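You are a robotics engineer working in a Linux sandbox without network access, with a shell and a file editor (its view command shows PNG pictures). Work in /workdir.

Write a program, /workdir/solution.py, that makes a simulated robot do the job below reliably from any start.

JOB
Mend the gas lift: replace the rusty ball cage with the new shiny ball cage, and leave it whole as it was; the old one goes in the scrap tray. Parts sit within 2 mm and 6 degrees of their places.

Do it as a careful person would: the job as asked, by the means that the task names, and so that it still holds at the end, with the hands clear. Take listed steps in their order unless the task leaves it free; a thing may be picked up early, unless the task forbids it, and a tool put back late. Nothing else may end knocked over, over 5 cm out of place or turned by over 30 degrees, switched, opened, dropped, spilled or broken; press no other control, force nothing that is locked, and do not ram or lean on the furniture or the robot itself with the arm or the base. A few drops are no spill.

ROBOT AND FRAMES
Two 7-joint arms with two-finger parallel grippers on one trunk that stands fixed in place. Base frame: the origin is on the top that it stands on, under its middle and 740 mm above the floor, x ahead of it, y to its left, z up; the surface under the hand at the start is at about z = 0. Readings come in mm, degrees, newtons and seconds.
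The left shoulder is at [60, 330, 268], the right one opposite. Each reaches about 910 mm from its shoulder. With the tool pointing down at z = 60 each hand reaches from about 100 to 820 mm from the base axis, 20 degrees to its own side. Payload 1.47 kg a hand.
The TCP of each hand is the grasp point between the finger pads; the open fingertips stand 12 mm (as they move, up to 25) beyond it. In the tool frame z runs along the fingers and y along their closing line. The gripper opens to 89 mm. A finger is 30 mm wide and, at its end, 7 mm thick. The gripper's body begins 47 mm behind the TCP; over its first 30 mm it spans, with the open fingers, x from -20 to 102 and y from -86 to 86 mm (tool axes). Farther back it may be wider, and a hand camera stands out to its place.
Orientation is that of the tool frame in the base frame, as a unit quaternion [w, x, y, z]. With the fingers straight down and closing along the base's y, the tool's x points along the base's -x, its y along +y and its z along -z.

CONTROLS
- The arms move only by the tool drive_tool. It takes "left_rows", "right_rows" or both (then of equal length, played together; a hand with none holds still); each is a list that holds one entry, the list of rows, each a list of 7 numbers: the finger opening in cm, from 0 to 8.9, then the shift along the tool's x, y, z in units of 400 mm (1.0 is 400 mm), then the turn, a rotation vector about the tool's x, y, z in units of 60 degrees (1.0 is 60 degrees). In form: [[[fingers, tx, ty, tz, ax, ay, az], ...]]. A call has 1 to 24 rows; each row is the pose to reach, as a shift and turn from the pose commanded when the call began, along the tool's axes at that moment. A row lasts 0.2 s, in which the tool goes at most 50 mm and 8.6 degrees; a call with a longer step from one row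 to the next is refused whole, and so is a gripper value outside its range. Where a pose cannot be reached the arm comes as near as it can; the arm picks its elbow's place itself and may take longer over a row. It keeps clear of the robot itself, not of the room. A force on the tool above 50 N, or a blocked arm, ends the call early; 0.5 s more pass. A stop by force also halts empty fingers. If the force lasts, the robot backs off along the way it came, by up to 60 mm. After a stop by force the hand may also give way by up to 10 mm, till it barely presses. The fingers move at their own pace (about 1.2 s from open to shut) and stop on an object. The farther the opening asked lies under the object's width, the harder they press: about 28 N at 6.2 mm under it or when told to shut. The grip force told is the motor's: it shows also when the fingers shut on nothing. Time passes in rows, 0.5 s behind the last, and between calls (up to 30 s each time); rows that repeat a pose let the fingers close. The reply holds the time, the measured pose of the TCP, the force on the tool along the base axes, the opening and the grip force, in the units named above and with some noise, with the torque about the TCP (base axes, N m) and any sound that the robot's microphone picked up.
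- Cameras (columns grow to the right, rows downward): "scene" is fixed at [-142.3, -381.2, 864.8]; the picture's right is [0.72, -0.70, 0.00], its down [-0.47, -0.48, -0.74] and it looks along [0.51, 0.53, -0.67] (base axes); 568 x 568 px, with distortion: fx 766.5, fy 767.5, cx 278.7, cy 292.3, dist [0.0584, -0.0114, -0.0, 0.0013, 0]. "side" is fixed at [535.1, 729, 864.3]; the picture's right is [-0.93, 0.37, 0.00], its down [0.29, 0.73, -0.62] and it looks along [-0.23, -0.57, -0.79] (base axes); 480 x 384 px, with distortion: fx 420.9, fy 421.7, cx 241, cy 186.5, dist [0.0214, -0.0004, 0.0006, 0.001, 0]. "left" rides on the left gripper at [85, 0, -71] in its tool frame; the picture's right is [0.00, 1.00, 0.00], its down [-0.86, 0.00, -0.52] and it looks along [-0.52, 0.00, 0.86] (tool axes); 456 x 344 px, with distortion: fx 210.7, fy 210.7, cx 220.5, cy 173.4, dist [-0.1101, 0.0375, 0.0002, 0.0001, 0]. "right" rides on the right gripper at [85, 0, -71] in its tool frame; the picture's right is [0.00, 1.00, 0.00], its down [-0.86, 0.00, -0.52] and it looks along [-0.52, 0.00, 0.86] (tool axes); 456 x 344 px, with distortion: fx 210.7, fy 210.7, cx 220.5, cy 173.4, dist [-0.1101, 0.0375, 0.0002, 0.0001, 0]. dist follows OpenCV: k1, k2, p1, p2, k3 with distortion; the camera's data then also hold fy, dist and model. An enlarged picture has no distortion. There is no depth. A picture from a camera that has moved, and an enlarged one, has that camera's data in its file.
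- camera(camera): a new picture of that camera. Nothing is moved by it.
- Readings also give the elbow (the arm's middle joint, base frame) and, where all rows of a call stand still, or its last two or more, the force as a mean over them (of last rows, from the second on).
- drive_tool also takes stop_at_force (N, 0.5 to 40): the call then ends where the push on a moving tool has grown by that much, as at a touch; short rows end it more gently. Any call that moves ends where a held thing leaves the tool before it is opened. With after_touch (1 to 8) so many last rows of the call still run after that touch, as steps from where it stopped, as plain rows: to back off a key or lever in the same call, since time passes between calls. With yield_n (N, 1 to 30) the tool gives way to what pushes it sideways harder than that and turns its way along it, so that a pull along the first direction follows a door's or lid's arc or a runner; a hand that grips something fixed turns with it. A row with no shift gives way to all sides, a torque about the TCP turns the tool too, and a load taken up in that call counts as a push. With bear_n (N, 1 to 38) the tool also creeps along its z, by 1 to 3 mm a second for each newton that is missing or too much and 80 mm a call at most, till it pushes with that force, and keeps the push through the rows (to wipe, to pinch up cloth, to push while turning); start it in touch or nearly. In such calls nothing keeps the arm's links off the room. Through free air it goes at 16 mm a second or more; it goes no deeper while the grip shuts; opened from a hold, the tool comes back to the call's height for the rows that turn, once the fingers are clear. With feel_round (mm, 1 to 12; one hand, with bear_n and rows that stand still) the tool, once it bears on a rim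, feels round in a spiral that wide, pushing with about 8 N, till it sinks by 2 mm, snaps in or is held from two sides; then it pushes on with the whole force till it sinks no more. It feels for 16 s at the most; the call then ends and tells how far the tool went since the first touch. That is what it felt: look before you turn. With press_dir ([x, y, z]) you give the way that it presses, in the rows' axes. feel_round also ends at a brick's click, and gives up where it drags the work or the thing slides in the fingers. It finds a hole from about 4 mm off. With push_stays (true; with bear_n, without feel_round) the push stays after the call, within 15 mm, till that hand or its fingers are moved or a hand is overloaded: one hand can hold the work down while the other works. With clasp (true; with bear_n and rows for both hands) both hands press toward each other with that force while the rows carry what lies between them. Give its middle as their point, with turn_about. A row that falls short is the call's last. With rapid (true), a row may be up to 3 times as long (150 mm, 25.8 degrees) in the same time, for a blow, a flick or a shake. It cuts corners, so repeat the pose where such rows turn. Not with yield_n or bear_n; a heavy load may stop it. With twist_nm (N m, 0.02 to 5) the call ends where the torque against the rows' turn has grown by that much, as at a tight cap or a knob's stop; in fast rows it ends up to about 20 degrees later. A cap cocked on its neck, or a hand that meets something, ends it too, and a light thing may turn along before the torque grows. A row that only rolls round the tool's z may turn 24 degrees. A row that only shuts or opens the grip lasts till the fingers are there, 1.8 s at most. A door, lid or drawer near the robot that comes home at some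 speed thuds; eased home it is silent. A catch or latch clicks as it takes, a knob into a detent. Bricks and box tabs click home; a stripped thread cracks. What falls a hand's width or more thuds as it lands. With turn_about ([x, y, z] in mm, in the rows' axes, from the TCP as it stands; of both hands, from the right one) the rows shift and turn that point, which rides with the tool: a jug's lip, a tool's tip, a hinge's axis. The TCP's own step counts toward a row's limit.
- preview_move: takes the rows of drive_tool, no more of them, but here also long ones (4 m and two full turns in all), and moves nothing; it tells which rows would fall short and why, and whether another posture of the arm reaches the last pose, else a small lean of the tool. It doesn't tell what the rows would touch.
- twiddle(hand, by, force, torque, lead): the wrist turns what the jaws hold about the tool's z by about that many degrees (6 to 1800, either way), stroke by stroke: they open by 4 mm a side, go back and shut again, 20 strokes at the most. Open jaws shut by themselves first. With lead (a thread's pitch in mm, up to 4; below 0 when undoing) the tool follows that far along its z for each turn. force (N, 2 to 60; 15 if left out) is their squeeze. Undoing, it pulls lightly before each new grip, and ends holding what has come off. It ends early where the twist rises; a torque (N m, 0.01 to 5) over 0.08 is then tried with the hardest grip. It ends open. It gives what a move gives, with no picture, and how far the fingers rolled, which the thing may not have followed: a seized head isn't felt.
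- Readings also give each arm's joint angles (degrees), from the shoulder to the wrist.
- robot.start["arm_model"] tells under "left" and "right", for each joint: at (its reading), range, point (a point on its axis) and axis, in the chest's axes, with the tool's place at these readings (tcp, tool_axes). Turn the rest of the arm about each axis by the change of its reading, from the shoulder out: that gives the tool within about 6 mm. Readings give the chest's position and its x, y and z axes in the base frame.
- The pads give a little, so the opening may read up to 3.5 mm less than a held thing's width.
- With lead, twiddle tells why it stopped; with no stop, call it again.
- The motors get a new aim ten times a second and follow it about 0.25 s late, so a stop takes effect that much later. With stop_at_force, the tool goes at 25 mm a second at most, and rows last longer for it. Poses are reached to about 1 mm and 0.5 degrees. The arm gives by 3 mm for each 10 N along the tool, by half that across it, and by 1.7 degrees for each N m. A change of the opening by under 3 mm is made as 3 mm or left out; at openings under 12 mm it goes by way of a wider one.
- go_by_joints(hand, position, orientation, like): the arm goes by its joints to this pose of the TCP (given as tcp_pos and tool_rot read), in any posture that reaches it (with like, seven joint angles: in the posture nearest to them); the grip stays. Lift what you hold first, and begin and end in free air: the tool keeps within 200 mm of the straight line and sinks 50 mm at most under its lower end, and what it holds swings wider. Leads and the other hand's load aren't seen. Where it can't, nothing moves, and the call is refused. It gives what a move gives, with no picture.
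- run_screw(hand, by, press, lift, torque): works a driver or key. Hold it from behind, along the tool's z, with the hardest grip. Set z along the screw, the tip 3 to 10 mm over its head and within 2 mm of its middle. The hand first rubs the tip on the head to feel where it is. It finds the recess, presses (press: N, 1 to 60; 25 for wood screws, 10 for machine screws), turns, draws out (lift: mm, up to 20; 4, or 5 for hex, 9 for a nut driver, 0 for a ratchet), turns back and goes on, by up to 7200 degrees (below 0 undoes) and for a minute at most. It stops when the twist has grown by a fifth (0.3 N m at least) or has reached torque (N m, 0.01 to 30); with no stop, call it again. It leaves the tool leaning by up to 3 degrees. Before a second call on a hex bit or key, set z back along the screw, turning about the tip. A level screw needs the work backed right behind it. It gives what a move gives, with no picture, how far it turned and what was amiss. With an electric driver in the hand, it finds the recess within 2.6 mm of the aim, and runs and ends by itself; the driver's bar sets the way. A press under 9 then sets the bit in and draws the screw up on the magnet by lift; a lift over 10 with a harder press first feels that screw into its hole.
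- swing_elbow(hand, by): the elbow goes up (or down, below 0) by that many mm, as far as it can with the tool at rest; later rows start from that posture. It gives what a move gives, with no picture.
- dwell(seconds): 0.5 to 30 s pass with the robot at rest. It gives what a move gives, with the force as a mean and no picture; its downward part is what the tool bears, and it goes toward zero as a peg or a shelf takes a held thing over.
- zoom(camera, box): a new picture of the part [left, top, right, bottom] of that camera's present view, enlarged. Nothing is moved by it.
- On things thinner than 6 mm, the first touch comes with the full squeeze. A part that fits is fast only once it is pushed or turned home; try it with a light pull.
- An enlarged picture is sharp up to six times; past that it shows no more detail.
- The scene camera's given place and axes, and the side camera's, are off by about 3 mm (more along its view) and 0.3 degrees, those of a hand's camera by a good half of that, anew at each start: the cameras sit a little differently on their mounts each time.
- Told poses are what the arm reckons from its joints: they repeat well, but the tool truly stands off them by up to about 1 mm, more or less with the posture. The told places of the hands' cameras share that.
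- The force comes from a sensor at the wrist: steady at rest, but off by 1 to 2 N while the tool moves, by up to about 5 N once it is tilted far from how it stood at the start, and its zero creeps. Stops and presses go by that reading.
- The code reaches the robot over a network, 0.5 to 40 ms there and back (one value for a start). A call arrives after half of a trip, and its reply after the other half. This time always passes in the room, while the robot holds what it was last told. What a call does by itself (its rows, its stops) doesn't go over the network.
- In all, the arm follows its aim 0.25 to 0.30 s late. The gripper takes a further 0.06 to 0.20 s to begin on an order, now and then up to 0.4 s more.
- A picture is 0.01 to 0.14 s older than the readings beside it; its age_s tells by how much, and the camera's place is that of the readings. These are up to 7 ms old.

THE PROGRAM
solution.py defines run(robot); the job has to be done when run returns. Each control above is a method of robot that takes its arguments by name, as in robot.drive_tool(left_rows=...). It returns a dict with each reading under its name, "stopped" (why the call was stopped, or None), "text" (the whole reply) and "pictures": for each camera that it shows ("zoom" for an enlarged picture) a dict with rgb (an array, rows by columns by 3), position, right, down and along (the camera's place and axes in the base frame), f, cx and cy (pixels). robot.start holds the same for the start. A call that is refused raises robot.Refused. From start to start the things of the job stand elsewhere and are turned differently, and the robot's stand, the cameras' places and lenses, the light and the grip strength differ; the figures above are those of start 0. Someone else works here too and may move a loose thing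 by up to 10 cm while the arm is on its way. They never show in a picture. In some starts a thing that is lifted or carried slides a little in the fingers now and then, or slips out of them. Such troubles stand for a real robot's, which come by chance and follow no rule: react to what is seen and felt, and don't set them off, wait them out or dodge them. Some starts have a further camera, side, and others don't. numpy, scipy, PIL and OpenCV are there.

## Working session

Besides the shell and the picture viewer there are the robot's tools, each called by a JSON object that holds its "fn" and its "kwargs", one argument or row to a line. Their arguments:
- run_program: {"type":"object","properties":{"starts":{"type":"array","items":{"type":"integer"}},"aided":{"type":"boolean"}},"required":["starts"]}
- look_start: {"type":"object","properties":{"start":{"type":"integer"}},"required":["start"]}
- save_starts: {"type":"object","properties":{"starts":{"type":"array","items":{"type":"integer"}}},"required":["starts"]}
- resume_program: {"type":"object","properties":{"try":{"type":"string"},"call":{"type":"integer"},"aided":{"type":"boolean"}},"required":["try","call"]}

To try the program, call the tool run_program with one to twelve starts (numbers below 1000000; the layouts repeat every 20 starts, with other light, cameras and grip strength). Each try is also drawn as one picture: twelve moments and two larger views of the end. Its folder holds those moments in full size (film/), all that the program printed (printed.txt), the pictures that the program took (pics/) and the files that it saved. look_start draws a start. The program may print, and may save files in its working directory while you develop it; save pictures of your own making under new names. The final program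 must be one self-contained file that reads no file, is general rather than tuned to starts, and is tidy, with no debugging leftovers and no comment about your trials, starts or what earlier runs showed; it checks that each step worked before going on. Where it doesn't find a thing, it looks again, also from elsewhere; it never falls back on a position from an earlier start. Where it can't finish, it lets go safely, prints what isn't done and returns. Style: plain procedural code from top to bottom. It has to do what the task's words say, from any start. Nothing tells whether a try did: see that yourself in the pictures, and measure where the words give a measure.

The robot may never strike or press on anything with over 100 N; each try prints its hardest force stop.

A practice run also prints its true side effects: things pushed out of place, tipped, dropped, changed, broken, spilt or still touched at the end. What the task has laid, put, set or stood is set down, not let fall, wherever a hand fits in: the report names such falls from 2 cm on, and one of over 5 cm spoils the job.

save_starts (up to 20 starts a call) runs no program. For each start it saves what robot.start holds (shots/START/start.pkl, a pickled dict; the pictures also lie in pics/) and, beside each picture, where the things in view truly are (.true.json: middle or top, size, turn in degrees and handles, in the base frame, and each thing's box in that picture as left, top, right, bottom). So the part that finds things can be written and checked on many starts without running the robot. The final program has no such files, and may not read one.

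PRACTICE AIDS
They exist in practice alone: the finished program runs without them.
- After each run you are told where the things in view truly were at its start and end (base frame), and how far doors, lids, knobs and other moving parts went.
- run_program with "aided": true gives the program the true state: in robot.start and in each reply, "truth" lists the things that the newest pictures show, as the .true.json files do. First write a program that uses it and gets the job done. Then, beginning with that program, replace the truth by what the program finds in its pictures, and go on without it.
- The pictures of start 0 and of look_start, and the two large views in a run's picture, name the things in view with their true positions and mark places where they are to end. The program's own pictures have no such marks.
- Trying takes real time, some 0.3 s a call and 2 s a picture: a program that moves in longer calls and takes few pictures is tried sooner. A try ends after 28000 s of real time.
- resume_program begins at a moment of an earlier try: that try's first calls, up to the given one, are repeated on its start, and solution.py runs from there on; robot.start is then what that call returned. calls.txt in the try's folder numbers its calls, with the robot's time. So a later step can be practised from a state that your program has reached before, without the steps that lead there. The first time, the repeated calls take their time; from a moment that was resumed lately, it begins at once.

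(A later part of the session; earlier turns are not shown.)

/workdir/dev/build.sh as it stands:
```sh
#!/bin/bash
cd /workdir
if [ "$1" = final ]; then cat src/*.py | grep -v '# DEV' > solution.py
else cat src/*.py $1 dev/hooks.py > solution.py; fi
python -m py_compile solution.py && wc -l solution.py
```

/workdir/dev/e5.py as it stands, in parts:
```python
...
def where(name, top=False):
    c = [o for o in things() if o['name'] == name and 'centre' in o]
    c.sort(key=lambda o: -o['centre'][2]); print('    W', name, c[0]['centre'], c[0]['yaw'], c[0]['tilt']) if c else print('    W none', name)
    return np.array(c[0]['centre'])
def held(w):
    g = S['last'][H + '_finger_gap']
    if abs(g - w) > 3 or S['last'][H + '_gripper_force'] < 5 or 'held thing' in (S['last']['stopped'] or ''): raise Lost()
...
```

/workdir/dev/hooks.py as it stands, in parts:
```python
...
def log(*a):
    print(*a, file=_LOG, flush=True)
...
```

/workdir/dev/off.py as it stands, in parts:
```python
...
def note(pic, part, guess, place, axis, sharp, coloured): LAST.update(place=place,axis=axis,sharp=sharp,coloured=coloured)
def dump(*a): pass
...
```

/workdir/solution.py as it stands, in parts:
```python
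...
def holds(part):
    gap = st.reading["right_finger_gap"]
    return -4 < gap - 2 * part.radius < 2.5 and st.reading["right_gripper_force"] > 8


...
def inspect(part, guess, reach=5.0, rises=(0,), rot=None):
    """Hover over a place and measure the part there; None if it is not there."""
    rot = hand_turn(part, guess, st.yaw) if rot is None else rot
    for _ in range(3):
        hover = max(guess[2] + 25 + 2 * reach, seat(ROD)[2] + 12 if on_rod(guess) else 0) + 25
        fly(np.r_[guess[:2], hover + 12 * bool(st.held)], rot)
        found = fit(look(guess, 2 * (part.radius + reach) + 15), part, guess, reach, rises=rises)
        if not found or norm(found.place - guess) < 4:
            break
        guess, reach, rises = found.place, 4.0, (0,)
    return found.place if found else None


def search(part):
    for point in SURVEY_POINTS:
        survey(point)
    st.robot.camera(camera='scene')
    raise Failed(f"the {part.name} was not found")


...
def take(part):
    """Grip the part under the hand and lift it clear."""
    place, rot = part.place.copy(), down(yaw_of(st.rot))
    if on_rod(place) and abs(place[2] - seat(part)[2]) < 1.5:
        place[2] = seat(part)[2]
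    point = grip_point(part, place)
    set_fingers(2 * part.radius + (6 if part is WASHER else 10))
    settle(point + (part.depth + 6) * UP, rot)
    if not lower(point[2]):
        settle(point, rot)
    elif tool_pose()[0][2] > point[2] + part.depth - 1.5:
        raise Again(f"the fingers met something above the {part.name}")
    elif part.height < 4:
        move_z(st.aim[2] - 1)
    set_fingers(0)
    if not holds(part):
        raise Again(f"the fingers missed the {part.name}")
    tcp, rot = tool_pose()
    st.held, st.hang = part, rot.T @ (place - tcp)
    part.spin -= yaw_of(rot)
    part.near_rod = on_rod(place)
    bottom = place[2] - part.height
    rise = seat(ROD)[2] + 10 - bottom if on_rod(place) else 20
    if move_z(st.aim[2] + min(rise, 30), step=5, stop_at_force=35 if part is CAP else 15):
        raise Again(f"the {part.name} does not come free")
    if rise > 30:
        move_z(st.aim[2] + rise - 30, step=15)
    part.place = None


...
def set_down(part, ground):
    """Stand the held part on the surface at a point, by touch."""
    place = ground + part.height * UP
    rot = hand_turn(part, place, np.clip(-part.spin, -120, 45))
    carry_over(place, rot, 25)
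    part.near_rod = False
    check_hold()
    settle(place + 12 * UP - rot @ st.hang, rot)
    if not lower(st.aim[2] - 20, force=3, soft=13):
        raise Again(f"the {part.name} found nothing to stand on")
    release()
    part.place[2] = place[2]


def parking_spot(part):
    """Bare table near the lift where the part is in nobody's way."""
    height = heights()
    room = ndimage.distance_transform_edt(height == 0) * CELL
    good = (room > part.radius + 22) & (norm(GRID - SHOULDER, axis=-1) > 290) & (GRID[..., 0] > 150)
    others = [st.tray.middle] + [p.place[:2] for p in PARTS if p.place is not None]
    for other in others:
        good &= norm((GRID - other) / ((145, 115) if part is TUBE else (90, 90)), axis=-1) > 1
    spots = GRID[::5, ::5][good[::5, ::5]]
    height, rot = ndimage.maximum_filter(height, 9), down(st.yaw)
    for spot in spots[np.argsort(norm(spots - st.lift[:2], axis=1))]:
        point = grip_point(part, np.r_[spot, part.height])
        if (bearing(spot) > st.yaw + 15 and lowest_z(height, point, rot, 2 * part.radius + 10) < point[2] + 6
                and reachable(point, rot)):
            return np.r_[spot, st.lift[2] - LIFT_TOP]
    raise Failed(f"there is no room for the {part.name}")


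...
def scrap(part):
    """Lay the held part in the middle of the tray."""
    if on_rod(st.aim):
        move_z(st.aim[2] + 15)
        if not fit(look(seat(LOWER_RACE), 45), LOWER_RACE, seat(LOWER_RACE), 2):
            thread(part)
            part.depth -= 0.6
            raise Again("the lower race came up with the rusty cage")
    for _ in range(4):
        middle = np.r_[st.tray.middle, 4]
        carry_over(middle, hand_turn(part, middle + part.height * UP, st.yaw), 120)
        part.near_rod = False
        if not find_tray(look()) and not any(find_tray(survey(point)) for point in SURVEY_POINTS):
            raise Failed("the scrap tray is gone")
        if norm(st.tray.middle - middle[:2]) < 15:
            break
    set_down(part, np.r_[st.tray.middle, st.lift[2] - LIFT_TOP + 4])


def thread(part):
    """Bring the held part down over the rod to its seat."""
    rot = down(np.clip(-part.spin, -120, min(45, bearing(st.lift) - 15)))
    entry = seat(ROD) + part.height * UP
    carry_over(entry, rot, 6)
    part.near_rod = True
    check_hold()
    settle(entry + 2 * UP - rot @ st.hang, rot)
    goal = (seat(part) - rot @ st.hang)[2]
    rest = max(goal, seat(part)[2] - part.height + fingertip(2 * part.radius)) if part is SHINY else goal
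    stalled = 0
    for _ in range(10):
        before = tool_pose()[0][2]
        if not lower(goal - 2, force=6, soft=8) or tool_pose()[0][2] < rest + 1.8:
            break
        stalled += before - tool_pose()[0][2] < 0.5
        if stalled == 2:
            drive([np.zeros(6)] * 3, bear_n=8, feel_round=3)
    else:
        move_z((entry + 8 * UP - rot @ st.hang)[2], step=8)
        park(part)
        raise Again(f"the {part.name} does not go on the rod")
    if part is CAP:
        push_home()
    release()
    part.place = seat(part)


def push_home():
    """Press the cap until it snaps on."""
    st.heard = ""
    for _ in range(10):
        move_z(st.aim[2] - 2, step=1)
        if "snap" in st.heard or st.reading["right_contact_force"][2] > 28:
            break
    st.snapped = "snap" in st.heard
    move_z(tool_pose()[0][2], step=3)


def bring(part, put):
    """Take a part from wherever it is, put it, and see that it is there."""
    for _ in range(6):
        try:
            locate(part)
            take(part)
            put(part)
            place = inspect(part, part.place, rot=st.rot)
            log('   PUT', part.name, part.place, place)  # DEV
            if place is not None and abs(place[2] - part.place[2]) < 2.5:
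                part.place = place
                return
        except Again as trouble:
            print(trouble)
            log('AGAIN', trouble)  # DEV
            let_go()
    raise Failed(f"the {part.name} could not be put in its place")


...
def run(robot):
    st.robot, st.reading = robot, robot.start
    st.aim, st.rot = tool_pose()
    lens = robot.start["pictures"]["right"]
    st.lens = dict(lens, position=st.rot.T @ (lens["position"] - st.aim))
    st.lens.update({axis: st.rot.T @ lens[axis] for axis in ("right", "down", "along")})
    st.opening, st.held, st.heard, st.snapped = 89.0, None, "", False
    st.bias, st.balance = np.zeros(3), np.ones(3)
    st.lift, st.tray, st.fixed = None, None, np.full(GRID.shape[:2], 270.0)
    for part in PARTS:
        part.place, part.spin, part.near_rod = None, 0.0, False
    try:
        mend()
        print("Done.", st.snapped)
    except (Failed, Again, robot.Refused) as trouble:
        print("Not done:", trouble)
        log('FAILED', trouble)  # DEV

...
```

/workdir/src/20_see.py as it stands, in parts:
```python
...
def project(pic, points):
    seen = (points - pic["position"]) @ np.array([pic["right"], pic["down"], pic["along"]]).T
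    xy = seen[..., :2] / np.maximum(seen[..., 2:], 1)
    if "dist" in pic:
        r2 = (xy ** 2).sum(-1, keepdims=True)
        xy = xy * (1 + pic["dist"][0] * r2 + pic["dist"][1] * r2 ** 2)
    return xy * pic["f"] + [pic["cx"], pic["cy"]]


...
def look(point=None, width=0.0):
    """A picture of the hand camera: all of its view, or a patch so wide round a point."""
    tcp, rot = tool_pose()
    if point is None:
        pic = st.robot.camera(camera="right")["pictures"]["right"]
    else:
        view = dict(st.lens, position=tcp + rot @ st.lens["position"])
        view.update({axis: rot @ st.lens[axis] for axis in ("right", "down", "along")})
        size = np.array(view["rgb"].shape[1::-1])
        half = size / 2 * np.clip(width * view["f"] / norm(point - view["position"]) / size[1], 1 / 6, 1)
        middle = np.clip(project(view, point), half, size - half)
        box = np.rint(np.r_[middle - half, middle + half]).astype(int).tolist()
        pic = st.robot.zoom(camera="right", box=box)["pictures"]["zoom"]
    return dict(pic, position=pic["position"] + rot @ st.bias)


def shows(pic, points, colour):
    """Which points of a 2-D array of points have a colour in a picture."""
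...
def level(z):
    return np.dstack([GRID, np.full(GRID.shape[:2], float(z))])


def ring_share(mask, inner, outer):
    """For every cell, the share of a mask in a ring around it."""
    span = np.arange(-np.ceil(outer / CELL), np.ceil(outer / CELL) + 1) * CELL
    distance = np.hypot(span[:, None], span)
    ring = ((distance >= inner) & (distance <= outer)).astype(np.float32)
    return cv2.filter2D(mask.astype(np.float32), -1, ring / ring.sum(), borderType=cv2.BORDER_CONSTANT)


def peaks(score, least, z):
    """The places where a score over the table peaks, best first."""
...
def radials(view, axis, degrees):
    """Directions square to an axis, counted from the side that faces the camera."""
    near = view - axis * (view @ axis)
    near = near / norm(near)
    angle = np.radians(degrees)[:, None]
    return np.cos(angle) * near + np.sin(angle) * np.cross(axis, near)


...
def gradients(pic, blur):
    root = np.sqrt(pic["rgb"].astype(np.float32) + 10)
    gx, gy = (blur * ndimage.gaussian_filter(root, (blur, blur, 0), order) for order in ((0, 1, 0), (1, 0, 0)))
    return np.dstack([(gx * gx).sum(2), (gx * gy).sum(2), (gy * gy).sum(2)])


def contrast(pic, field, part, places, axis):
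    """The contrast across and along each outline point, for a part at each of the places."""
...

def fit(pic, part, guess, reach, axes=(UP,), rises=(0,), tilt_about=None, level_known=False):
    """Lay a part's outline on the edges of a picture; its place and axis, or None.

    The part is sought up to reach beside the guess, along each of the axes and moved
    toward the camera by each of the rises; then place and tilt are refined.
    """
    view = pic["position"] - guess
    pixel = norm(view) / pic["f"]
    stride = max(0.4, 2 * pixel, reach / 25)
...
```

View /workdir/pics/a.png

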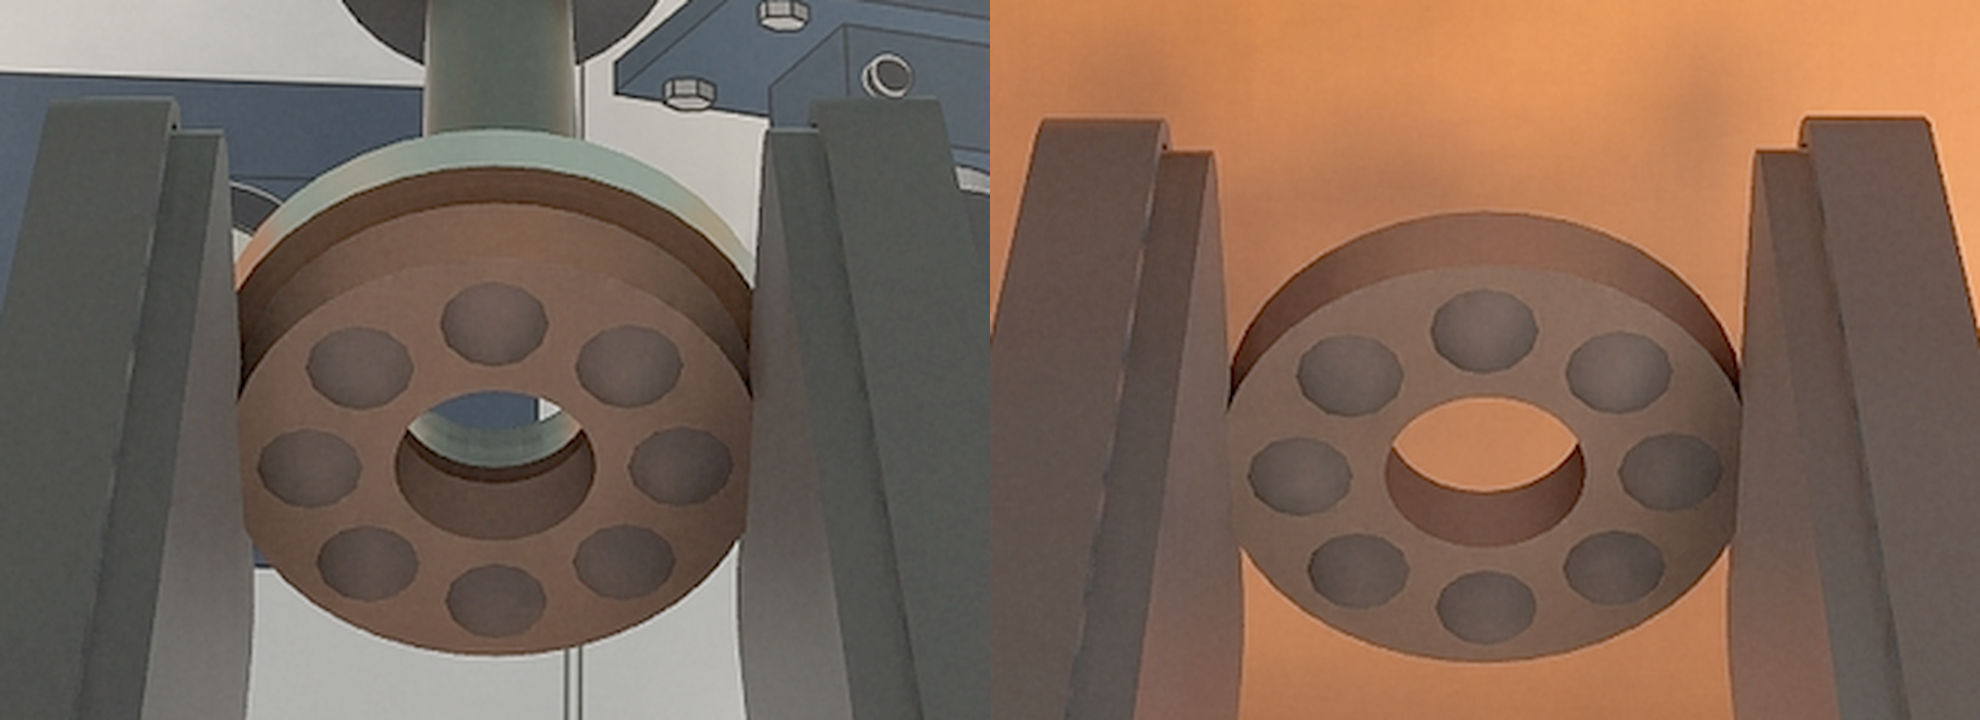

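```bash
cd /workdir
cat > src/10_core.py <<'E'
"""Mend the gas lift: swap the rusty ball cage for the shiny one.

The right hand takes off the cap, the tube (the end washer rides on it) and the upper
race, lays the rusty cage in the scrap tray, threads on the shiny cage and builds the
lift up again. Every part is measured with the hand camera before it is gripped, in the
fingers, and after it is set down. Lengths are in mm, angles in degrees.
"""
from types import SimpleNamespace

import cv2
import numpy as np
from numpy.linalg import norm
from scipy import ndimage, optimize
from scipy.spatial.transform import Rotation

UP = np.array([0.0, 0.0, 1.0])
SHOULDER = np.array([60.0, -330.0])

# The map of the table: the size of a cell and the place of every cell.
CELL = 2.0
GRID = np.stack(np.meshgrid(np.arange(0, 800, CELL), np.arange(-660, 520, CELL), indexing="ij"), axis=-1)

# Ranges of hue, saturation and value.
COLOURS = {
    "green": [(68, 190), (0.06, 0.45), (0.15, 1)],
    "red": [(-20, 11), (0.42, 1), (0.15, 1)],
    "orange": [(12, 28), (0.45, 1), (0.4, 1)],
    "rust": [(8, 30), (0.22, 0.7), (0.1, 0.62)],
    "wood": [(24, 48), (0.28, 1), (0.3, 1)],
    "brass": [(34, 62), (0.45, 1), (0.25, 1)],
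    "pale": [(-60, 300), (0, 0.2), (0.38, 1)],
    "dark": [(-60, 300), (0, 0.55), (0, 0.38)],
}


def round_part(name, radius, height, colour, face, seat, depth, edges):
    """Describe a part. Its place is the middle of its top, its axis points out of the top.

    face: the radii between which the top shows its colour; seat: the height of the top
    over the top of the mounted tube; depth: how far the fingertips reach below the top;
    edges: the circles that it shows, as radius, distance below the top and half the arc.
    """
    return SimpleNamespace(name=name, radius=radius, height=height, colour=colour, face=face,
                           seat=seat, depth=depth, edges=edges)


CAGE_EDGES = [(11.8, 0, 180), (4.47, 0, 180), (11.8, 3.75, 65)]
RACE_EDGES = [(13.03, 0, 180), (4.47, 0, 180), (13.03, 2.6, 65)]
CAP = round_part("cap", 10, 18, "red", (5, 8), 22.2, 16, [(8.5, 0, 180), (10, 1.5, 180), (10, 18, 65)])
WASHER = round_part("end washer", 17, 3, "pale", (11, 16), 3, 6, [(17, 0, 180), (4.47, 0, 180), (17, 3, 65)])
TUBE = round_part("tube", 25, 125, "dark", (20, 24), 0, 30, [(25, 0, 180), (25, 125, 65)])
RACE = round_part("upper race", 13, 2.5, "pale", (6, 12), -4, 6.3, RACE_EDGES)
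RUSTY = round_part("rusty cage", 11.8, 4.9, "rust", (5.5, 11), -7.6, 8, CAGE_EDGES)
SHINY = round_part("shiny cage", 11.8, 4.9, "brass", (10.6, 11.4), -7.6, 8, CAGE_EDGES)
LOWER_RACE = round_part("lower race", 13, 2.5, "pale", (6, 12), -12.5, 6.3, RACE_EDGES)
PARTS = (CAP, WASHER, TUBE, RACE, RUSTY, SHINY, LOWER_RACE)
HEAD = round_part("top of the lift", 25, 0, "pale", (12, 16), 3, 0,
                  [(17, 0, 120), (17, 3, 65), (25, 3, 140), (10, -17.7, 180)])
ROD_TIP = 19.3          # over the top of the mounted tube
LIFT_HEIGHT = 169.8     # the top of the mounted tube over the table
SPARE_HEIGHT = 27.0     # the top of the new cage on its peg

st = SimpleNamespace()


class Failed(Exception):
    """The job cannot go on."""


class Again(Exception):
    """The step that is under way has to be made anew."""


# ---------------------------------------------------------------- moving the hand

def turn(axis, degrees):
    return Rotation.from_euler(axis, degrees, degrees=True).as_matrix()


def down(yaw, pitch=0.0):
    """The tool pointing down; a pitch turns the camera toward looking straight down."""
    return turn("z", yaw) @ turn("y", pitch) @ np.diag([-1.0, 1.0, -1.0])


def yaw_of(rot):
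    return np.degrees(np.arctan2(-rot[0, 1], rot[1, 1]))


def bearing(point):
    """The direction of a point from the right shoulder; the wrist turns up to about this yaw."""
    x, y = np.asarray(point[:2]) - SHOULDER
    return np.degrees(np.arctan2(y, x))


def fingertip(opening):
    """How far the fingertips stand beyond the TCP."""
    return np.interp(opening, [0, 10, 24, 34, 44, 50, 60, 70, 89],
                     [24.5, 25.1, 25.3, 24.9, 24, 23.1, 21.2, 18.9, 12.6])


def tool_pose():
    w, x, y, z = st.reading["right_tool_rot"]
    return np.array(st.reading["right_tcp_pos"]), Rotation.from_quat([x, y, z, w]).as_matrix()


def go_by_joints(hand, point, rot, like):
    x, y, z, w = Rotation.from_matrix(rot).as_quat().tolist()
    st.reading = st.robot.go_by_joints(hand=hand, position=point, orientation=[w, x, y, z], like=like)
    st.aim, st.rot = tool_pose()


def row_to(point, rot):
    """The shift and turn from the commanded pose to another, in a row's units."""
    shift = st.rot.T @ (point - st.aim)
    spin = Rotation.from_matrix(st.rot.T @ rot).as_rotvec(degrees=True)
    return np.r_[shift / 400, spin / 60]


def reachable(point, rot):
    rows = [[st.opening / 10, *row_to(p, rot).tolist()] for p in (np.r_[point[:2], max(point[2], 200)], point)]
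    return "every row is in reach" in st.robot.preview_move(right_rows=[rows])["text"]


def holds(part):
    gap = st.reading["right_finger_gap"]
    return -4 < gap - 2 * part.radius < 2.5 and st.reading["right_gripper_force"] > 8


def drive(steps, **how):
    """Play rows of shifts and turns; True if they were cut short."""
    rows = [[st.opening / 10, *map(float, step)] for step in steps]
    st.reading = st.robot.drive_tool(right_rows=[rows], **how)
    st.heard += st.reading["text"].partition("heard")[2]
    cut_short = bool(st.reading["stopped"]) or "out of reach" in st.reading["text"]
    if cut_short or "bear_n" in how:
        st.aim, st.rot = tool_pose()
    else:
        st.aim = st.aim + st.rot @ steps[-1][:3] * 400
        st.rot = st.rot @ Rotation.from_rotvec(steps[-1][3:] * 60, degrees=True).as_matrix()
    if st.held and not holds(st.held):
        raise Again(f"the {st.held.name} slipped out of the fingers")
    return cut_short


def move(point, rot=None, step=30.0, **how):
    """Go to a pose on a straight line; True if something stopped the hand."""
    rot = st.rot if rot is None else rot
    while True:
        row = row_to(point, rot)
        count = int(max(norm(row[:3]) * 400 / step, norm(row[3:]) * 60 / 8)) + 1
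        if drive([row * min(1, (i + 1) / count) for i in range(min(count + 1, 24))], **how):
            return True
        if count < 24:
            return False


def move_z(z, **how):
    return move(np.r_[st.aim[:2], z], **how)


def trim(point, tolerance):
    """Take out what the arm falls short of a point by."""
    for _ in range(2):
        short = point - tool_pose()[0]
        short *= np.abs(short) > tolerance
        if short.any():
            move(st.aim + 0.7 * short)


def lower(z, force=3.0, soft=6.0):
    """Go down to a height, the last stretch slowly; True if the hand met something."""
    if st.aim[2] > z + soft + 2 and move_z(z + soft, step=5, stop_at_force=force + 2):
        return True
    return move_z(z, step=1.2, stop_at_force=force)


def set_fingers(opening):
    st.opening = opening
    drive([np.zeros(6)])


# ---------------------------------------------------------------- keeping clear

def hand_points(opening):
    """Points on the underside of the gripper, the camera and the wrist, in the tool frame."""
    half, tip = opening / 2, fingertip(opening)
    points = [(x, side * (half + out), z) for x in (-15, -5, 5, 15) for side in (-1, 1)
              for out, z in ((0, tip), (8, tip), (16, tip - 14), (30, tip - 32), (44, -47))]
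    points += [(x, y, -47) for x in (-20, 0, 20, 40) for y in range(-60, 61, 15)]
    points += [(x, y, -47) for x in range(50, 103, 13) for y in (-20, 0, 20)]
    points += [(x, y, z) for x in (-65, -40, 40) for y in (-45, 0, 45) for z in (-90, -130)]
    points += [(x, y, z) for x in (-65, 0, 65) for y in (-65, 0, 65) for z in (-200, -280)]
    return np.array(points, float)


def body_points(part, place, axis):
    """Points all over a part."""
    rim = part.radius * radials(np.array([0.3, 0.7, 0.1]), axis, np.arange(0, 360, 30))
    along = np.linspace(0, part.height, int(part.height / 10) + 2)[:, None, None] * axis
    return (place + np.vstack([rim, np.zeros(3)]) - along).reshape(-1, 3)


def cell_of(points):
    index = np.rint((np.asarray(points)[..., :2] - GRID[0, 0]) / CELL).astype(int)
    return tuple(np.clip(index[..., k], 0, GRID.shape[k] - 1) for k in range(2))


def heights(without=()):
    """The height of whatever stands on each cell of the table."""
    height = st.fixed.copy()
    if st.tray:
        inside = tray_margin(GRID)
        height[inside > -3] = 27
        height[inside > 10] = 4
    for part in PARTS:
        if part.place is not None and part not in without:
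            points = body_points(part, part.place, part.axis)
            under = np.zeros(height.shape, np.uint8)
            cv2.fillConvexPoly(under, cv2.convexHull(np.column_stack(cell_of(points)[::-1]).astype(np.int32)), 1)
            height = np.maximum(height, under * points[:, 2].max())
    return height


def overlaps(height, points):
    """How deep each point lies in what stands on the table."""
    return height[cell_of(points)] - points[:, 2]


def carried_points():
    """The hand as it is now, with what it holds, in the tool frame."""
    points = hand_points(st.reading["right_finger_gap"])
    return np.vstack([points, body_points(st.held, st.hang, st.hang_axis)]) if st.held else points


def fly(point, rot):
    """Go to a pose over everything that stands in between."""
    if abs(yaw_of(rot) - yaw_of(st.rot)) > 150:
        fly(np.r_[(st.aim + point)[:2] / 2, max(st.aim[2], 250)], down((yaw_of(rot) + yaw_of(st.rot)) / 2))
    if norm(point[:2] - st.aim[:2]) > 8 or norm(row_to(point, rot)[3:]) > 0.1:
        height, points = ndimage.maximum_filter(heights(), 9), carried_points()
        spin = Rotation.from_matrix(st.rot.T @ rot).as_rotvec()
        cruise = 0
        for share in np.linspace(0, 1, 60):
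            between = st.rot @ Rotation.from_rotvec(share * spin).as_matrix()
            ground = (st.aim + share * (point - st.aim)) * (1, 1, 0)
            cruise = max(cruise, overlaps(height, ground + points @ between.T).max() + 8)
        if cruise > 450:
            raise Again("the way is barred")
        if st.aim[2] < cruise:
            move_z(cruise)
        if point[2] < cruise:
            move(np.r_[point[:2], cruise], rot)
    move(point, rot)
    if norm(tool_pose()[0] - point) > 6:
        raise Again("the hand does not get to its place")


def best_pose(poses, opening, height, allowed=40.0):
    """Of poses in order of preference, the one within reach where the hand has most room."""
    points, costs = hand_points(opening), {}
    for n, (point, rot) in enumerate(poses):
        deep = np.maximum(overlaps(height, point + points @ rot.T) - 3, 0)
        deep *= height[cell_of(point + points @ rot.T)] > 5
        if deep.max() <= allowed and -179 < yaw_of(rot) < bearing(point) - 8:
            costs[n] = deep.sum()
    return next((poses[n] for n in sorted(costs, key=costs.get)[:40] if reachable(*poses[n])), None)
E
python - <<'E'
def sub(f,a,b):
    s=open(f).read(); assert s.count(a)==1,(f,a,s.count(a)); open(f,'w').write(s.replace(a,b))
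v='/workdir/src/20_see.py'
s=open(v).read()
a=s.index('def fit(pic'); 
s=s[:a]+'''def fit(pic, part, guess, reach, axes=(UP,), rises=(0,), tilts=(), level_known=False):
    """Lay a part's outline on the edges in a picture and tell how well it matches.

    The part is sought up to reach beside the guess, turned about its middle to each of
    the axes and brought nearer the camera by each of the rises in height. Then its place
    is refined, and its turn about the directions in tilts.
    """
    view = pic["position"] - guess
    pixel = norm(view) / pic["f"]
    stride = max(0.4, 2 * pixel, reach / 20)
    span = np.arange(-reach, reach + stride / 2, stride)
    beside = np.array([(x, y, 0) for x in span for y in span])
    field = gradients(pic, max(2, 0.7 * stride / pixel))
    best = -1
    for trial in axes:
        for rise in rises:
            places = guess + beside + view * rise / view[2] + (trial - axes[0]) * part.height / 2
            scores = np.sqrt(contrast(pic, field, part, places, trial)[0]).mean(1)
            if scores.max() > best:
                best, start, start_axis = scores.max(), places[scores.argmax()], trial

    def pose(p):
        spin = sum((angle * about for angle, about in zip(p[3:], tilts)), np.zeros(3))
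        axis = Rotation.from_rotvec(spin / max(part.radius / 2, part.height / 2)).apply(start_axis)
        return start + (p[0], p[1], 0) + (0 if level_known else 3 * p[2] * view / norm(view)), axis

    def misfit(p):
        place, axis = pose(p)
        return -np.sqrt(contrast(pic, field, part, place[None], axis)[0]).mean()

    p = np.zeros(3 + len(tilts))
    for blur in (max(2, 0.5 * stride / pixel), 1.2):
        field = gradients(pic, blur)
        simplex = np.vstack([p, p + 0.3 * np.eye(len(p))])
        p = optimize.minimize(misfit, p, method="Nelder-Mead",
                              options=dict(initial_simplex=simplex, xatol=0.02, fatol=1e-4, maxfev=300)).x
    place, axis = pose(p)
    across, along = contrast(pic, field, part, place[None], axis)
    grain = np.sqrt(np.median(field[..., 0] + field[..., 2]))
    sharp = np.sum((across > 2 * along) & (across > 2 * grain)) / max(np.count_nonzero(across), 0.6 * across.size)
    face = place + np.linspace(*part.face, 3)[:, None, None] * radials(view, axis, np.arange(0, 360, 6))
    coloured = shows(pic, face, part.colour).mean()
    note(pic, part, guess, place, axis, sharp, coloured)  # DEV
    return SimpleNamespace(place=place, axis=axis, sharp=sharp, good=sharp > 0.58 and coloured > 0.35)


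# ---------------------------------------------------------------- the lie of the table

def surveys():
    """Pictures straight down on the table from one place after another."""
    for x, y in ((300, -100), (300, 130), (520, -300), (520, -60), (420, 150), (400, -450)):
        point = np.array([min(x, st.far - 200), y, 370.0])
        rot = down(min(0, bearing(point) - 25), 25)
        if reachable(point, rot):
            fly(point, rot)
            yield look()


def white_balance(pic):
    """Gains that give the table its own colour in this light."""
    pixels = pic["rgb"][:190, 100:380].reshape(-1, 3) + 1.0
    greenness = pixels[:, 1] / pixels[:, [0, 2]].max(1)
    table = np.median(pixels[greenness > np.percentile(greenness, 50)], axis=0)
    log('   balance', table)  # DEV
    return np.array([0.92, 1, 0.86]) * table[1] / table


def find_tray(pic):
    """The tray's middle and the turn of its long side, if the picture shows all of it."""
    labels, count = ndimage.label(ndimage.binary_opening(shows(pic, level(22), "orange"), iterations=2))
    if count:
        cells = GRID[labels == 1 + np.bincount(labels[labels > 0] - 1).argmax()]
        middle, size, angle = cv2.minAreaRect(cells.astype(np.float32))
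        log('   tray', np.round(middle), np.round(size), round(angle))  # DEV
        if np.allclose(sorted(size), (110, 140), atol=18):
            return SimpleNamespace(middle=np.array(middle), yaw=angle + 90 * (size[0] < size[1]))
    return None


def tray_margin(points):
    """How far inside the tray's outer edge the points lie."""
    local = (points[..., :2] - st.tray.middle) @ turn("z", st.tray.yaw)[:2, :2]
    return np.min((70, 55) - np.abs(local), axis=-1)


def find_lift(pic):
    """The top of the tube, known by the red cap on the white washer on the black tube."""
    top = LIFT_HEIGHT + HEAD.seat
    score = (ring_share(shows(pic, level(top + 15), "red"), 0, 8)
             * ring_share(shows(pic, level(top), "pale"), 11, 16)
             * ring_share(~shows(pic, level(top), "pale"), 19, 24))
    log('   lift score', score.max())  # DEV
    for guess in peaks(score, 0.08, top)[:3]:
        found = fit(look(guess, 90), HEAD, guess, 12, level_known=True)
        if found.good:
            return found.place - HEAD.seat * UP
    return None


def find_spare(pic):
    """Where the new cage should be: over the middle of its small wooden block."""
    wood = ndimage.binary_closing(shows(pic, level(12), "wood"), iterations=6)
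    score = ring_share(wood, 0, 27) - 3 * ring_share(wood, 42, 52)
    log('   block score', score.max(), peaks(score, 0.5, SPARE_HEIGHT))  # DEV
    return next(iter(peaks(score, 0.5, SPARE_HEIGHT)), None)


def map_table(views):
    """The heights of what stays put: bare table, low things, the leaflet, the lift, the wall."""
    bare = np.any([shows(pic, level(0), "green") for pic in views], axis=0)
    bare = ndimage.binary_closing(ndimage.binary_opening(bare), iterations=2) | (tray_margin(GRID) > -15)
    height = np.where(bare, 0.0, 34.0)
    paper = np.any([shows(pic, level(0), "pale") for pic in views], axis=0) & ~bare
    paper &= (GRID[..., 0] > 160) & (GRID[..., 0] < st.far - 30)
    labels, count = ndimage.label(ndimage.binary_opening(paper, iterations=2))
    sheets = [labels == n for n in range(1, count + 1) if np.sum(labels == n) * CELL ** 2 > 2500]
    sheets = [s for s in sheets if norm(GRID[s] - st.lift[:2], axis=-1).min() < 300]
    if sheets:
        hull = cv2.convexHull(np.argwhere(np.any(sheets, axis=0))[:, ::-1].astype(np.int32))
        leaflet = cv2.fillConvexPoly(np.zeros(bare.shape, np.uint8), hull, 1)
        height = np.maximum(height, np.minimum(1.8 * CELL * np.cumsum(leaflet, axis=0), 270))
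    from_lift = norm(GRID - st.lift[:2], axis=-1)
    height[from_lift < 70] = np.maximum(height[from_lift < 70], 12)
    height[from_lift < 42] = 46
    height[from_lift < 28] = LIFT_HEIGHT + CAP.seat
    height[GRID[..., 0] > st.far] = 1000
    return height


def explore():
    """Find the lift, the new cage and the tray, and map the table."""
    views = []
    for pic in surveys():
        if not views:
            st.balance = white_balance(pic)
        views.append(pic)
        table_rows = shows(pic, level(0), "green").sum(1) * CELL > 100
        st.far = max(st.far, GRID[table_rows, 0, 0].max(initial=0))
        st.lift = find_lift(pic) if st.lift is None else st.lift
        SHINY.place = find_spare(pic) if SHINY.place is None else SHINY.place
        st.tray = st.tray or find_tray(pic)
        if len(views) > 2 and st.tray and st.lift is not None and SHINY.place is not None:
            break
    if st.lift is None or not st.tray:
        raise Failed("the lift or the scrap tray was not found")
    st.fixed = map_table(views)
    log('   far', st.far); dump('map', st.fixed)  # DEV


def seat(part):
    return st.lift + part.seat * UP


def measure_lift():
    """Get the lift's axis from close by, and its height by a touch on the tube's top.

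    The touch also tells how far the hand camera is off along the tool.
    """
    st.yaw = min(0, bearing(st.lift) - 30)
    set_fingers(40)
    fly(seat(HEAD) + 65 * UP, down(st.yaw))
    found = fit(look(seat(HEAD), 70), HEAD, seat(HEAD), 8)
    if not found.good:
        raise Failed("the top of the lift does not look as it should")
    head = found.place
    move(head + 35 * UP)
    if not lower(head[2] - HEAD.seat + fingertip(40) - 9, soft=16):
        raise Failed("the fingers did not meet the top of the tube")
    st.lift = np.r_[head[:2], tool_pose()[0][2] - fingertip(40)]
    st.bias[2] = head[2] - seat(HEAD)[2]
    st.table = st.lift[2] - LIFT_HEIGHT
    log('   CAL', st.lift, st.bias)  # DEV
    move_z(st.aim[2] + 40)
    for part in (CAP, TUBE, RACE, RUSTY, LOWER_RACE):
        part.place = seat(part)
'''
open(v,'w').write(s)
E
cat > src/30_job.py <<'E'


# ---------------------------------------------------------------- finding parts

def on_rod(place):
    return norm(place[:2] - st.lift[:2]) < 8


def yaws_near(yaw):
    return sorted(np.arange(yaw - 345, yaw + 180, 15), key=lambda trial: abs(trial - yaw))


def grip_point(part, place):
    return place + (fingertip(2 * part.radius) - part.depth) * UP


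def room_for(part, place):
    """The map without a part and what it lies on."""
    height = heights(without=(part, CAP) if part.height < 10 else (part,))
    around = norm(GRID - place[:2], axis=-1) < 26
    height[around] = np.minimum(height[around], place[2] - part.height)
    return height


def grip_turn(part, place, yaw):
    """The hand's orientation, near a yaw, in which it fits round a part standing at a place."""
    if on_rod(place):
        return down(st.yaw)
    poses = [(grip_point(part, place), down(trial)) for trial in yaws_near(yaw) if trial > -179]
    pose = best_pose(poses, 2 * part.radius + 10, room_for(part, place))
    if pose is None:
        raise Again(f"the hand cannot get at the place of the {part.name}")
    return pose[1]


def inspect(part, guess, reach=5.0, rises=(0,)):
    """Hover over a place and measure the part there; None if it is not there."""
    for _ in range(3):
        rot = grip_turn(part, guess, st.yaw)
        point = guess + (50 + 2 * reach + max(rises) + 12 * bool(st.held)) * UP
        point[2] += max(0, overlaps(heights(), point + carried_points() @ rot.T).max() + 8)
        fly(point, rot)
        found = fit(look(guess, 2 * (part.radius + reach) + 15 + max(rises)), part, guess, reach, rises=rises)
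        if not found.good or (norm(found.place - guess) < 4 and reach <= 5):
            break
        guess, reach, rises = found.place, 4.0, (0,)
    return found.place if found.good else None


def sightings(pic, part):
    """Places in a picture from above that may hold a part."""
    plane = level(min(part.height, 20))
    new = ~shows(pic, plane, "green") & (heights() == 0)
    score = np.max([ring_share(mask, 0, part.radius) - ring_share(mask, part.radius + 6, part.radius + 14)
                    for mask in (new, shows(pic, plane, part.colour))], axis=0)
    score[st.fixed > 100] = 0
    guesses = []
    for guess in peaks(score, 0.3, part.height):
        found = fit(look(guess, 2 * part.radius + 50), part, guess, 12, rises=(0, 15, 30))
        taken = any(other.place is not None and norm(other.place - found.place) < 12 and other.radius == part.radius
                    for other in PARTS)
        if found.sharp > 0.55 and not taken:
            guesses.append(found)
    return [found.place for found in sorted(guesses, key=lambda found: -found.sharp)]


def search(part):
    """Look the whole table over for a part."""
    for pic in surveys():
        for guess in sightings(pic, part):
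            place = inspect(part, guess, 12, rises=(-12, -6, 0, 6, 12))
            if place is not None:
                return place
    st.robot.camera(camera='scene')  # DEV
    raise Failed(f"the {part.name} was not found")


def locate(part, reach=5.0):
    """Find a part: where it was left, else anywhere on the table."""
    guess, part.place = part.place, None
    if guess is not None:
        part.place = inspect(part, guess, reach)
    if part.place is None:
        part.place = search(part)


# ---------------------------------------------------------------- taking parts

def take(part):
    """Grip the part under the hand and lift it clear."""
    place, rot = part.place.copy(), down(yaw_of(st.rot))
    point = grip_point(part, place)
    if on_rod(place) and part.radius < RACE.radius and abs(place[2] - seat(SHINY)[2]) < 2:
        point[2] = seat(part)[2] + fingertip(2 * part.radius) - 2.7
    set_fingers(2 * part.radius + (6 if part is WASHER else 10))
    move(np.r_[point[:2], place[2] + 31], rot)
    if not lower(point[2]):
        trim(point, (1, 1, 0.45))
    elif tool_pose()[0][2] > place[2] + fingertip(st.opening) - 1:
        raise Again(f"the fingers met something above the {part.name}")
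    elif part.height < 4:
        move_z(st.aim[2] - 1)
    set_fingers(0)
    if not holds(part):
        raise Again(f"the fingers missed the {part.name}")
    tcp, rot = tool_pose()
    st.held, st.hang, st.hang_axis = part, rot.T @ (place - tcp), rot.T @ part.axis
    part.place = None
    part.spin -= yaw_of(rot)
    rise = st.lift[2] + ROD_TIP + 10 + part.height - place[2] if on_rod(place) else 20
    if move_z(st.aim[2] + min(rise, 30), step=5, stop_at_force=35 if part is CAP else 15):
        raise Again(f"the {part.name} does not come free")
    if rise > 30:
        move_z(st.aim[2] + rise - 30, step=15)


def held_place():
    tcp, rot = tool_pose()
    return tcp + rot @ st.hang


def check_hold():
    """Measure how the part sits in the fingers."""
    part, (tcp, rot) = st.held, tool_pose()
    guess, axis = held_place(), rot @ st.hang_axis
    pic = look(guess - axis * part.height / 4, 2 * part.radius + 20 + 0.7 * part.height)
    found = fit(pic, part, guess, 5, axes=[axis], rises=(-5, 0, 5), tilts=[rot[:, 1]])
    if found.good:
        log('   hang', part.name, st.hang, '->', rot.T @ (found.place - tcp), 'axis', rot.T @ found.axis)  # DEV
        st.hang, st.hang_axis = rot.T @ (found.place - tcp), rot.T @ found.axis
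        if not st.bias[1]:
            st.bias[1], st.hang[1] = -st.hang[1], 0
            st.lift = st.lift + st.bias[1] * rot[:, 1]
    return found.good


def let_go():
    """Open the fingers and draw the hand straight up; the part stays where it is or falls."""
    part, st.held = st.held, None
    width = st.reading["right_finger_gap"]
    if part:
        part.place, part.axis, width = held_place(), UP, 2 * part.radius
        part.spin += yaw_of(st.rot)
        if on_rod(part.place):
            part.place = seat(part)
    set_fingers(min(width + 10, 89))
    move_z(max(st.aim[2] + 40, st.lift[2] + ROD_TIP + 40 if on_rod(st.aim) else 0), step=20)


# ---------------------------------------------------------------- putting parts

def set_down(part, ground):
    """Stand the held part on the surface at a point, by touch."""
    place = ground + part.height * UP
    rot = grip_turn(part, place, -part.spin if part is TUBE else st.yaw)
    fly(place + 25 * UP - rot @ st.hang, rot)
    check_hold()
    move(place + 12 * UP - rot @ st.hang)
    if not lower(st.aim[2] - 20, soft=13):
        raise Again(f"the {part.name} found nothing to stand on")
    let_go()
    part.place[2] = place[2]


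def parking_spot(part):
    """Bare table near the lift where a part is in nobody's way."""
    height = heights()
    room = ndimage.distance_transform_edt(height == 0) * CELL
    good = (room > part.radius + 22) & (norm(GRID - SHOULDER, axis=-1) > 290) & (GRID[..., 0] > 150)
    for other in [st.tray.middle] + [p.place[:2] for p in PARTS if p.place is not None]:
        good &= norm((GRID - other) / ((150, 115) if part is TUBE else (90, 90)), axis=-1) > 1
    spots = GRID[::5, ::5][good[::5, ::5]]
    spots = spots[np.argsort(norm(spots - st.lift[:2], axis=1))]
    poses = [(grip_point(part, np.r_[spot, part.height]), down(st.yaw)) for spot in spots]
    pose = best_pose(poses, 2 * part.radius + 10, ndimage.maximum_filter(height, 11), allowed=0)
    if pose is None:
        raise Failed(f"there is no room for the {part.name}")
    return np.r_[pose[0][:2], st.table]


def park(part):
    set_down(part, parking_spot(part))


def park_on_cap(part):
    """A thin part is easier to take up again from the top of the cap."""
    top = inspect(CAP, CAP.place)
    set_down(part, parking_spot(part) if top is None else top)


def check_left_behind(part, below):
    """See that the part below has stayed on the rod; if not, put both back."""
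    if on_rod(st.aim) and below.place is not None:
        move_z(st.aim[2] + 15)
        if not fit(look(seat(below), 45), below, seat(below), 2).good:
            below.place = None
            thread(part)
            raise Again(f"the {below.name} came up with the {part.name}")


def park_race(part):
    check_left_behind(part, RUSTY)
    park_on_cap(part)


def scrap(part):
    """Lay the held part in the middle of the tray."""
    LOWER_RACE.place = seat(LOWER_RACE)
    check_left_behind(part, LOWER_RACE)
    for _ in range(4):
        middle = np.r_[st.tray.middle, st.table + 4]
        rot = grip_turn(part, middle + part.height * UP, st.yaw)
        fly(middle + 150 * UP, rot)
        st.tray = find_tray(look()) or next(filter(None, map(find_tray, surveys())), None)
        if not st.tray:
            raise Failed("the scrap tray is gone")
        if norm(st.tray.middle - middle[:2]) < 15:
            break
    set_down(part, np.r_[st.tray.middle, middle[2]])


def check_tube():
    """The tube goes on only with its label turned as it was and the washer over its hole."""
    top = held_place() + WASHER.seat * UP
    washer = fit(look(top, 70), WASHER, top, 10)
    astray = washer.good and norm((washer.place - top)[:2]) > 1.4
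    log('   washer off', washer.place - top, 'spin', TUBE.spin + st.yaw)  # DEV
    if astray or abs(TUBE.spin + st.yaw) > 5:
        park(TUBE)
        if astray:
            WASHER.place = TUBE.place + WASHER.seat * UP
            locate(WASHER, 12)
            bring(WASHER, park_on_cap)
        raise Again("the tube or its washer sat wrongly in the hand")


def thread(part):
    """Bring the held part down over the rod to its seat."""
    rot = down(st.yaw)
    entry = st.lift + (ROD_TIP + part.height) * UP
    fly(entry + 10 * UP - rot @ st.hang, rot)
    check_hold()
    if part is TUBE:
        check_tube()
    point = entry + 3 * UP - rot @ st.hang
    move(point, rot)
    trim(point, (0.7, 0.7, 2))
    goal = (seat(part) - rot @ st.hang)[2]
    rest = max(goal, seat(LOWER_RACE)[2] + fingertip(2 * part.radius))
    stalls = 0
    while lower(goal - 2, force=6, soft=8) and st.aim[2] > rest + 2:
        stalls += 1
        if stalls % 3 == 0:
            drive([np.zeros(6)] * 3, bear_n=8, feel_round=3)
        if stalls > 8:
            move_z(point[2] + 8, step=8)
            park(part)
            raise Again(f"the {part.name} does not go on the rod")
    if part is CAP:
        push_home()
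    let_go()


def push_home():
    """Press the cap until it snaps on."""
    st.heard = ""
    for _ in range(10):
        move_z(st.aim[2] - 2, step=1)
        if "snap" in st.heard or st.reading["right_contact_force"][2] > 28:
            break
    log('   snapped', "snap" in st.heard)  # DEV
    move_z(tool_pose()[0][2], step=3)


# ---------------------------------------------------------------- the job

def lies_at(part, place):
    found = inspect(part, place)
    log('   PUT', part.name, place, found)  # DEV
    part.place = place if found is None else found
    return found is not None and abs(found[2] - place[2]) < 2.5


def bring(part, put):
    """Take a part from wherever it is, put it, and see that it is there."""
    for _ in range(8):
        try:
            locate(part)
            take(part)
            put(part)
            if lies_at(part, part.place):
                return
        except Again as trouble:
            print(f"Once more: {trouble}.")
            log('AGAIN', trouble)  # DEV
            let_go()
    raise Failed(f"the {part.name} could not be put in its place")


def mend():
    go_by_joints("left", [400, 480, 430], down(60), [-15, -15, -5, 100, 0, 95, -140])
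    go_by_joints("right", [300, -100, 370], down(0, 25), [35, -15, 0, 105, 0, 110, -145])
    explore()
    measure_lift()
    locate(SHINY, 14)
    bring(CAP, park)
    bring(TUBE, park)
    bring(RACE, park_race)
    bring(RUSTY, scrap)
    for part in (LOWER_RACE, SHINY, RACE, TUBE, WASHER, CAP):
        expected = part.place is None or on_rod(part.place)
        if not (expected and lies_at(part, seat(part))):
            bring(part, thread)
    next(surveys())


def run(robot):
    st.robot, st.reading = robot, robot.start
    st.aim, st.rot = tool_pose()
    lens = robot.start["pictures"]["right"]
    st.lens = dict(lens, position=st.rot.T @ (lens["position"] - st.aim))
    st.lens.update({axis: st.rot.T @ lens[axis] for axis in ("right", "down", "along")})
    st.opening, st.held, st.heard = 89.0, None, ""
    st.bias, st.balance = np.zeros(3), np.ones(3)
    st.lift, st.tray, st.far, st.fixed = None, None, 500.0, np.full(GRID.shape[:2], 270.0)
    for part in PARTS:
        part.place, part.axis, part.spin = None, UP, 0.0
    try:
        mend()
        print("Done.")
    except (Failed, Again, robot.Refused) as trouble:
        print("Not done:", trouble)
        log('FAILED', trouble)  # DEV
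E
dev/build.sh
```

```text
935 solution.py
```

{"fn": "run_program", "kwargs": {
  "starts": [15,4,0],
  "aided": true
}}

```text
start 15: the program ran to its end; ended at 18 s after 14 calls; force stops 0; side effects: none; picture: runs/012_start15/film.png
truly, at the start (base frame, mm): shiny ball cage middle [105.0, 70.0, 25.0], turned -90.0 degrees; lift tube middle [175.0, 200.0, 107.0], turned -90.0 degrees; end washer middle [175.0, 200.0, 171.0], turned -90.0 degrees; retaining cap middle [175.0, 200.0, 183.0], turned -90.0 degrees; scrap tray top [137.0, -79.0, 4.0], turned -80.0 degrees; leaflet middle [435.0, 214.0, 133.0], turned -83.0 degrees
truly, at the end (base frame, mm): shiny ball cage middle [105.0, 70.0, 25.0], turned -90.0 degrees; lift tube middle [175.0, 200.0, 107.0], turned -90.0 degrees; end washer middle [175.0, 200.0, 171.0], turned -90.0 degrees; retaining cap middle [175.0, 200.0, 183.0], turned -90.0 degrees; scrap tray top [137.0, -79.0, 4.0], turned -80.0 degrees; leaflet middle [435.0, 214.0, 133.0], turned -83.0 degrees; scrap tray middle [137.0, -79.0, 13.0], turned -80.0 degrees
Not done: the hand does not get to its place

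start 4: the program ran to its end; ended at 291 s after 246 calls; force stops 0; side effects: none; picture: runs/012_start4/film.png
truly, at the start (base frame, mm): shiny ball cage middle [305.0, -180.0, 25.0], turned -90.0 degrees; lift tube middle [375.0, -50.0, 107.0], turned -90.0 degrees; end washer middle [375.0, -50.0, 171.0], turned -90.0 degrees; retaining cap middle [375.0, -50.0, 183.0], turned -90.0 degrees; scrap tray top [265.0, -317.0, 4.0], turned -75.0 degrees; leaflet middle [568.0, 60.0, 133.0], turned -87.0 degrees; scrap tray middle [265.0, -317.0, 13.0], turned -75.0 degrees; sticky notes middle [665.0, -500.0, 5.0], turned -98.0 degrees
truly, at the end (base frame, mm): shiny ball cage middle [375.0, -50.0, 160.0], turned 45.0 degrees; lift tube middle [375.0, -51.0, 107.0], turned -90.0 degrees; end washer middle [375.0, -50.0, 171.0], turned -90.0 degrees; retaining cap middle [375.0, -50.0, 183.0], turned -82.0 degrees; rusty ball cage middle [269.0, -323.0, 7.0], turned -119.0 degrees; scrap tray top [265.0, -318.0, 4.0], turned -75.0 degrees; leaflet middle [568.0, 60.0, 133.0], turned -87.0 degrees; scrap tray middle [265.0, -318.0, 13.0], turned -75.0 degrees
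Done.

start 0: the program ran to its end; ended at 265 s after 232 calls; force stops 0; side effects: none; picture: runs/012_start0/film.png
truly, at the start (base frame, mm): shiny ball cage middle [305.0, 20.0, 25.0], turned -90.0 degrees; lift tube middle [375.0, 150.0, 107.0], turned -90.0 degrees; end washer middle [375.0, 150.0, 171.0], turned -90.0 degrees; retaining cap middle [375.0, 150.0, 183.0], turned -90.0 degrees; scrap tray top [425.0, -164.0, 4.0], turned -92.0 degrees; scrap tray middle [425.0, -164.0, 13.0], turned -92.0 degrees; leaflet middle [638.0, 270.0, 133.0], turned -97.0 degrees
truly, at the end (base frame, mm): shiny ball cage middle [375.0, 150.0, 160.0], turned -44.0 degrees; lift tube middle [375.0, 151.0, 107.0], turned -88.0 degrees; end washer middle [375.0, 150.0, 171.0], turned -87.0 degrees; retaining cap middle [375.0, 150.0, 183.0], turned -90.0 degrees; scrap tray top [425.0, -164.0, 4.0], turned -92.0 degrees; scrap tray middle [425.0, -164.0, 13.0], turned -92.0 degrees
Done.
```

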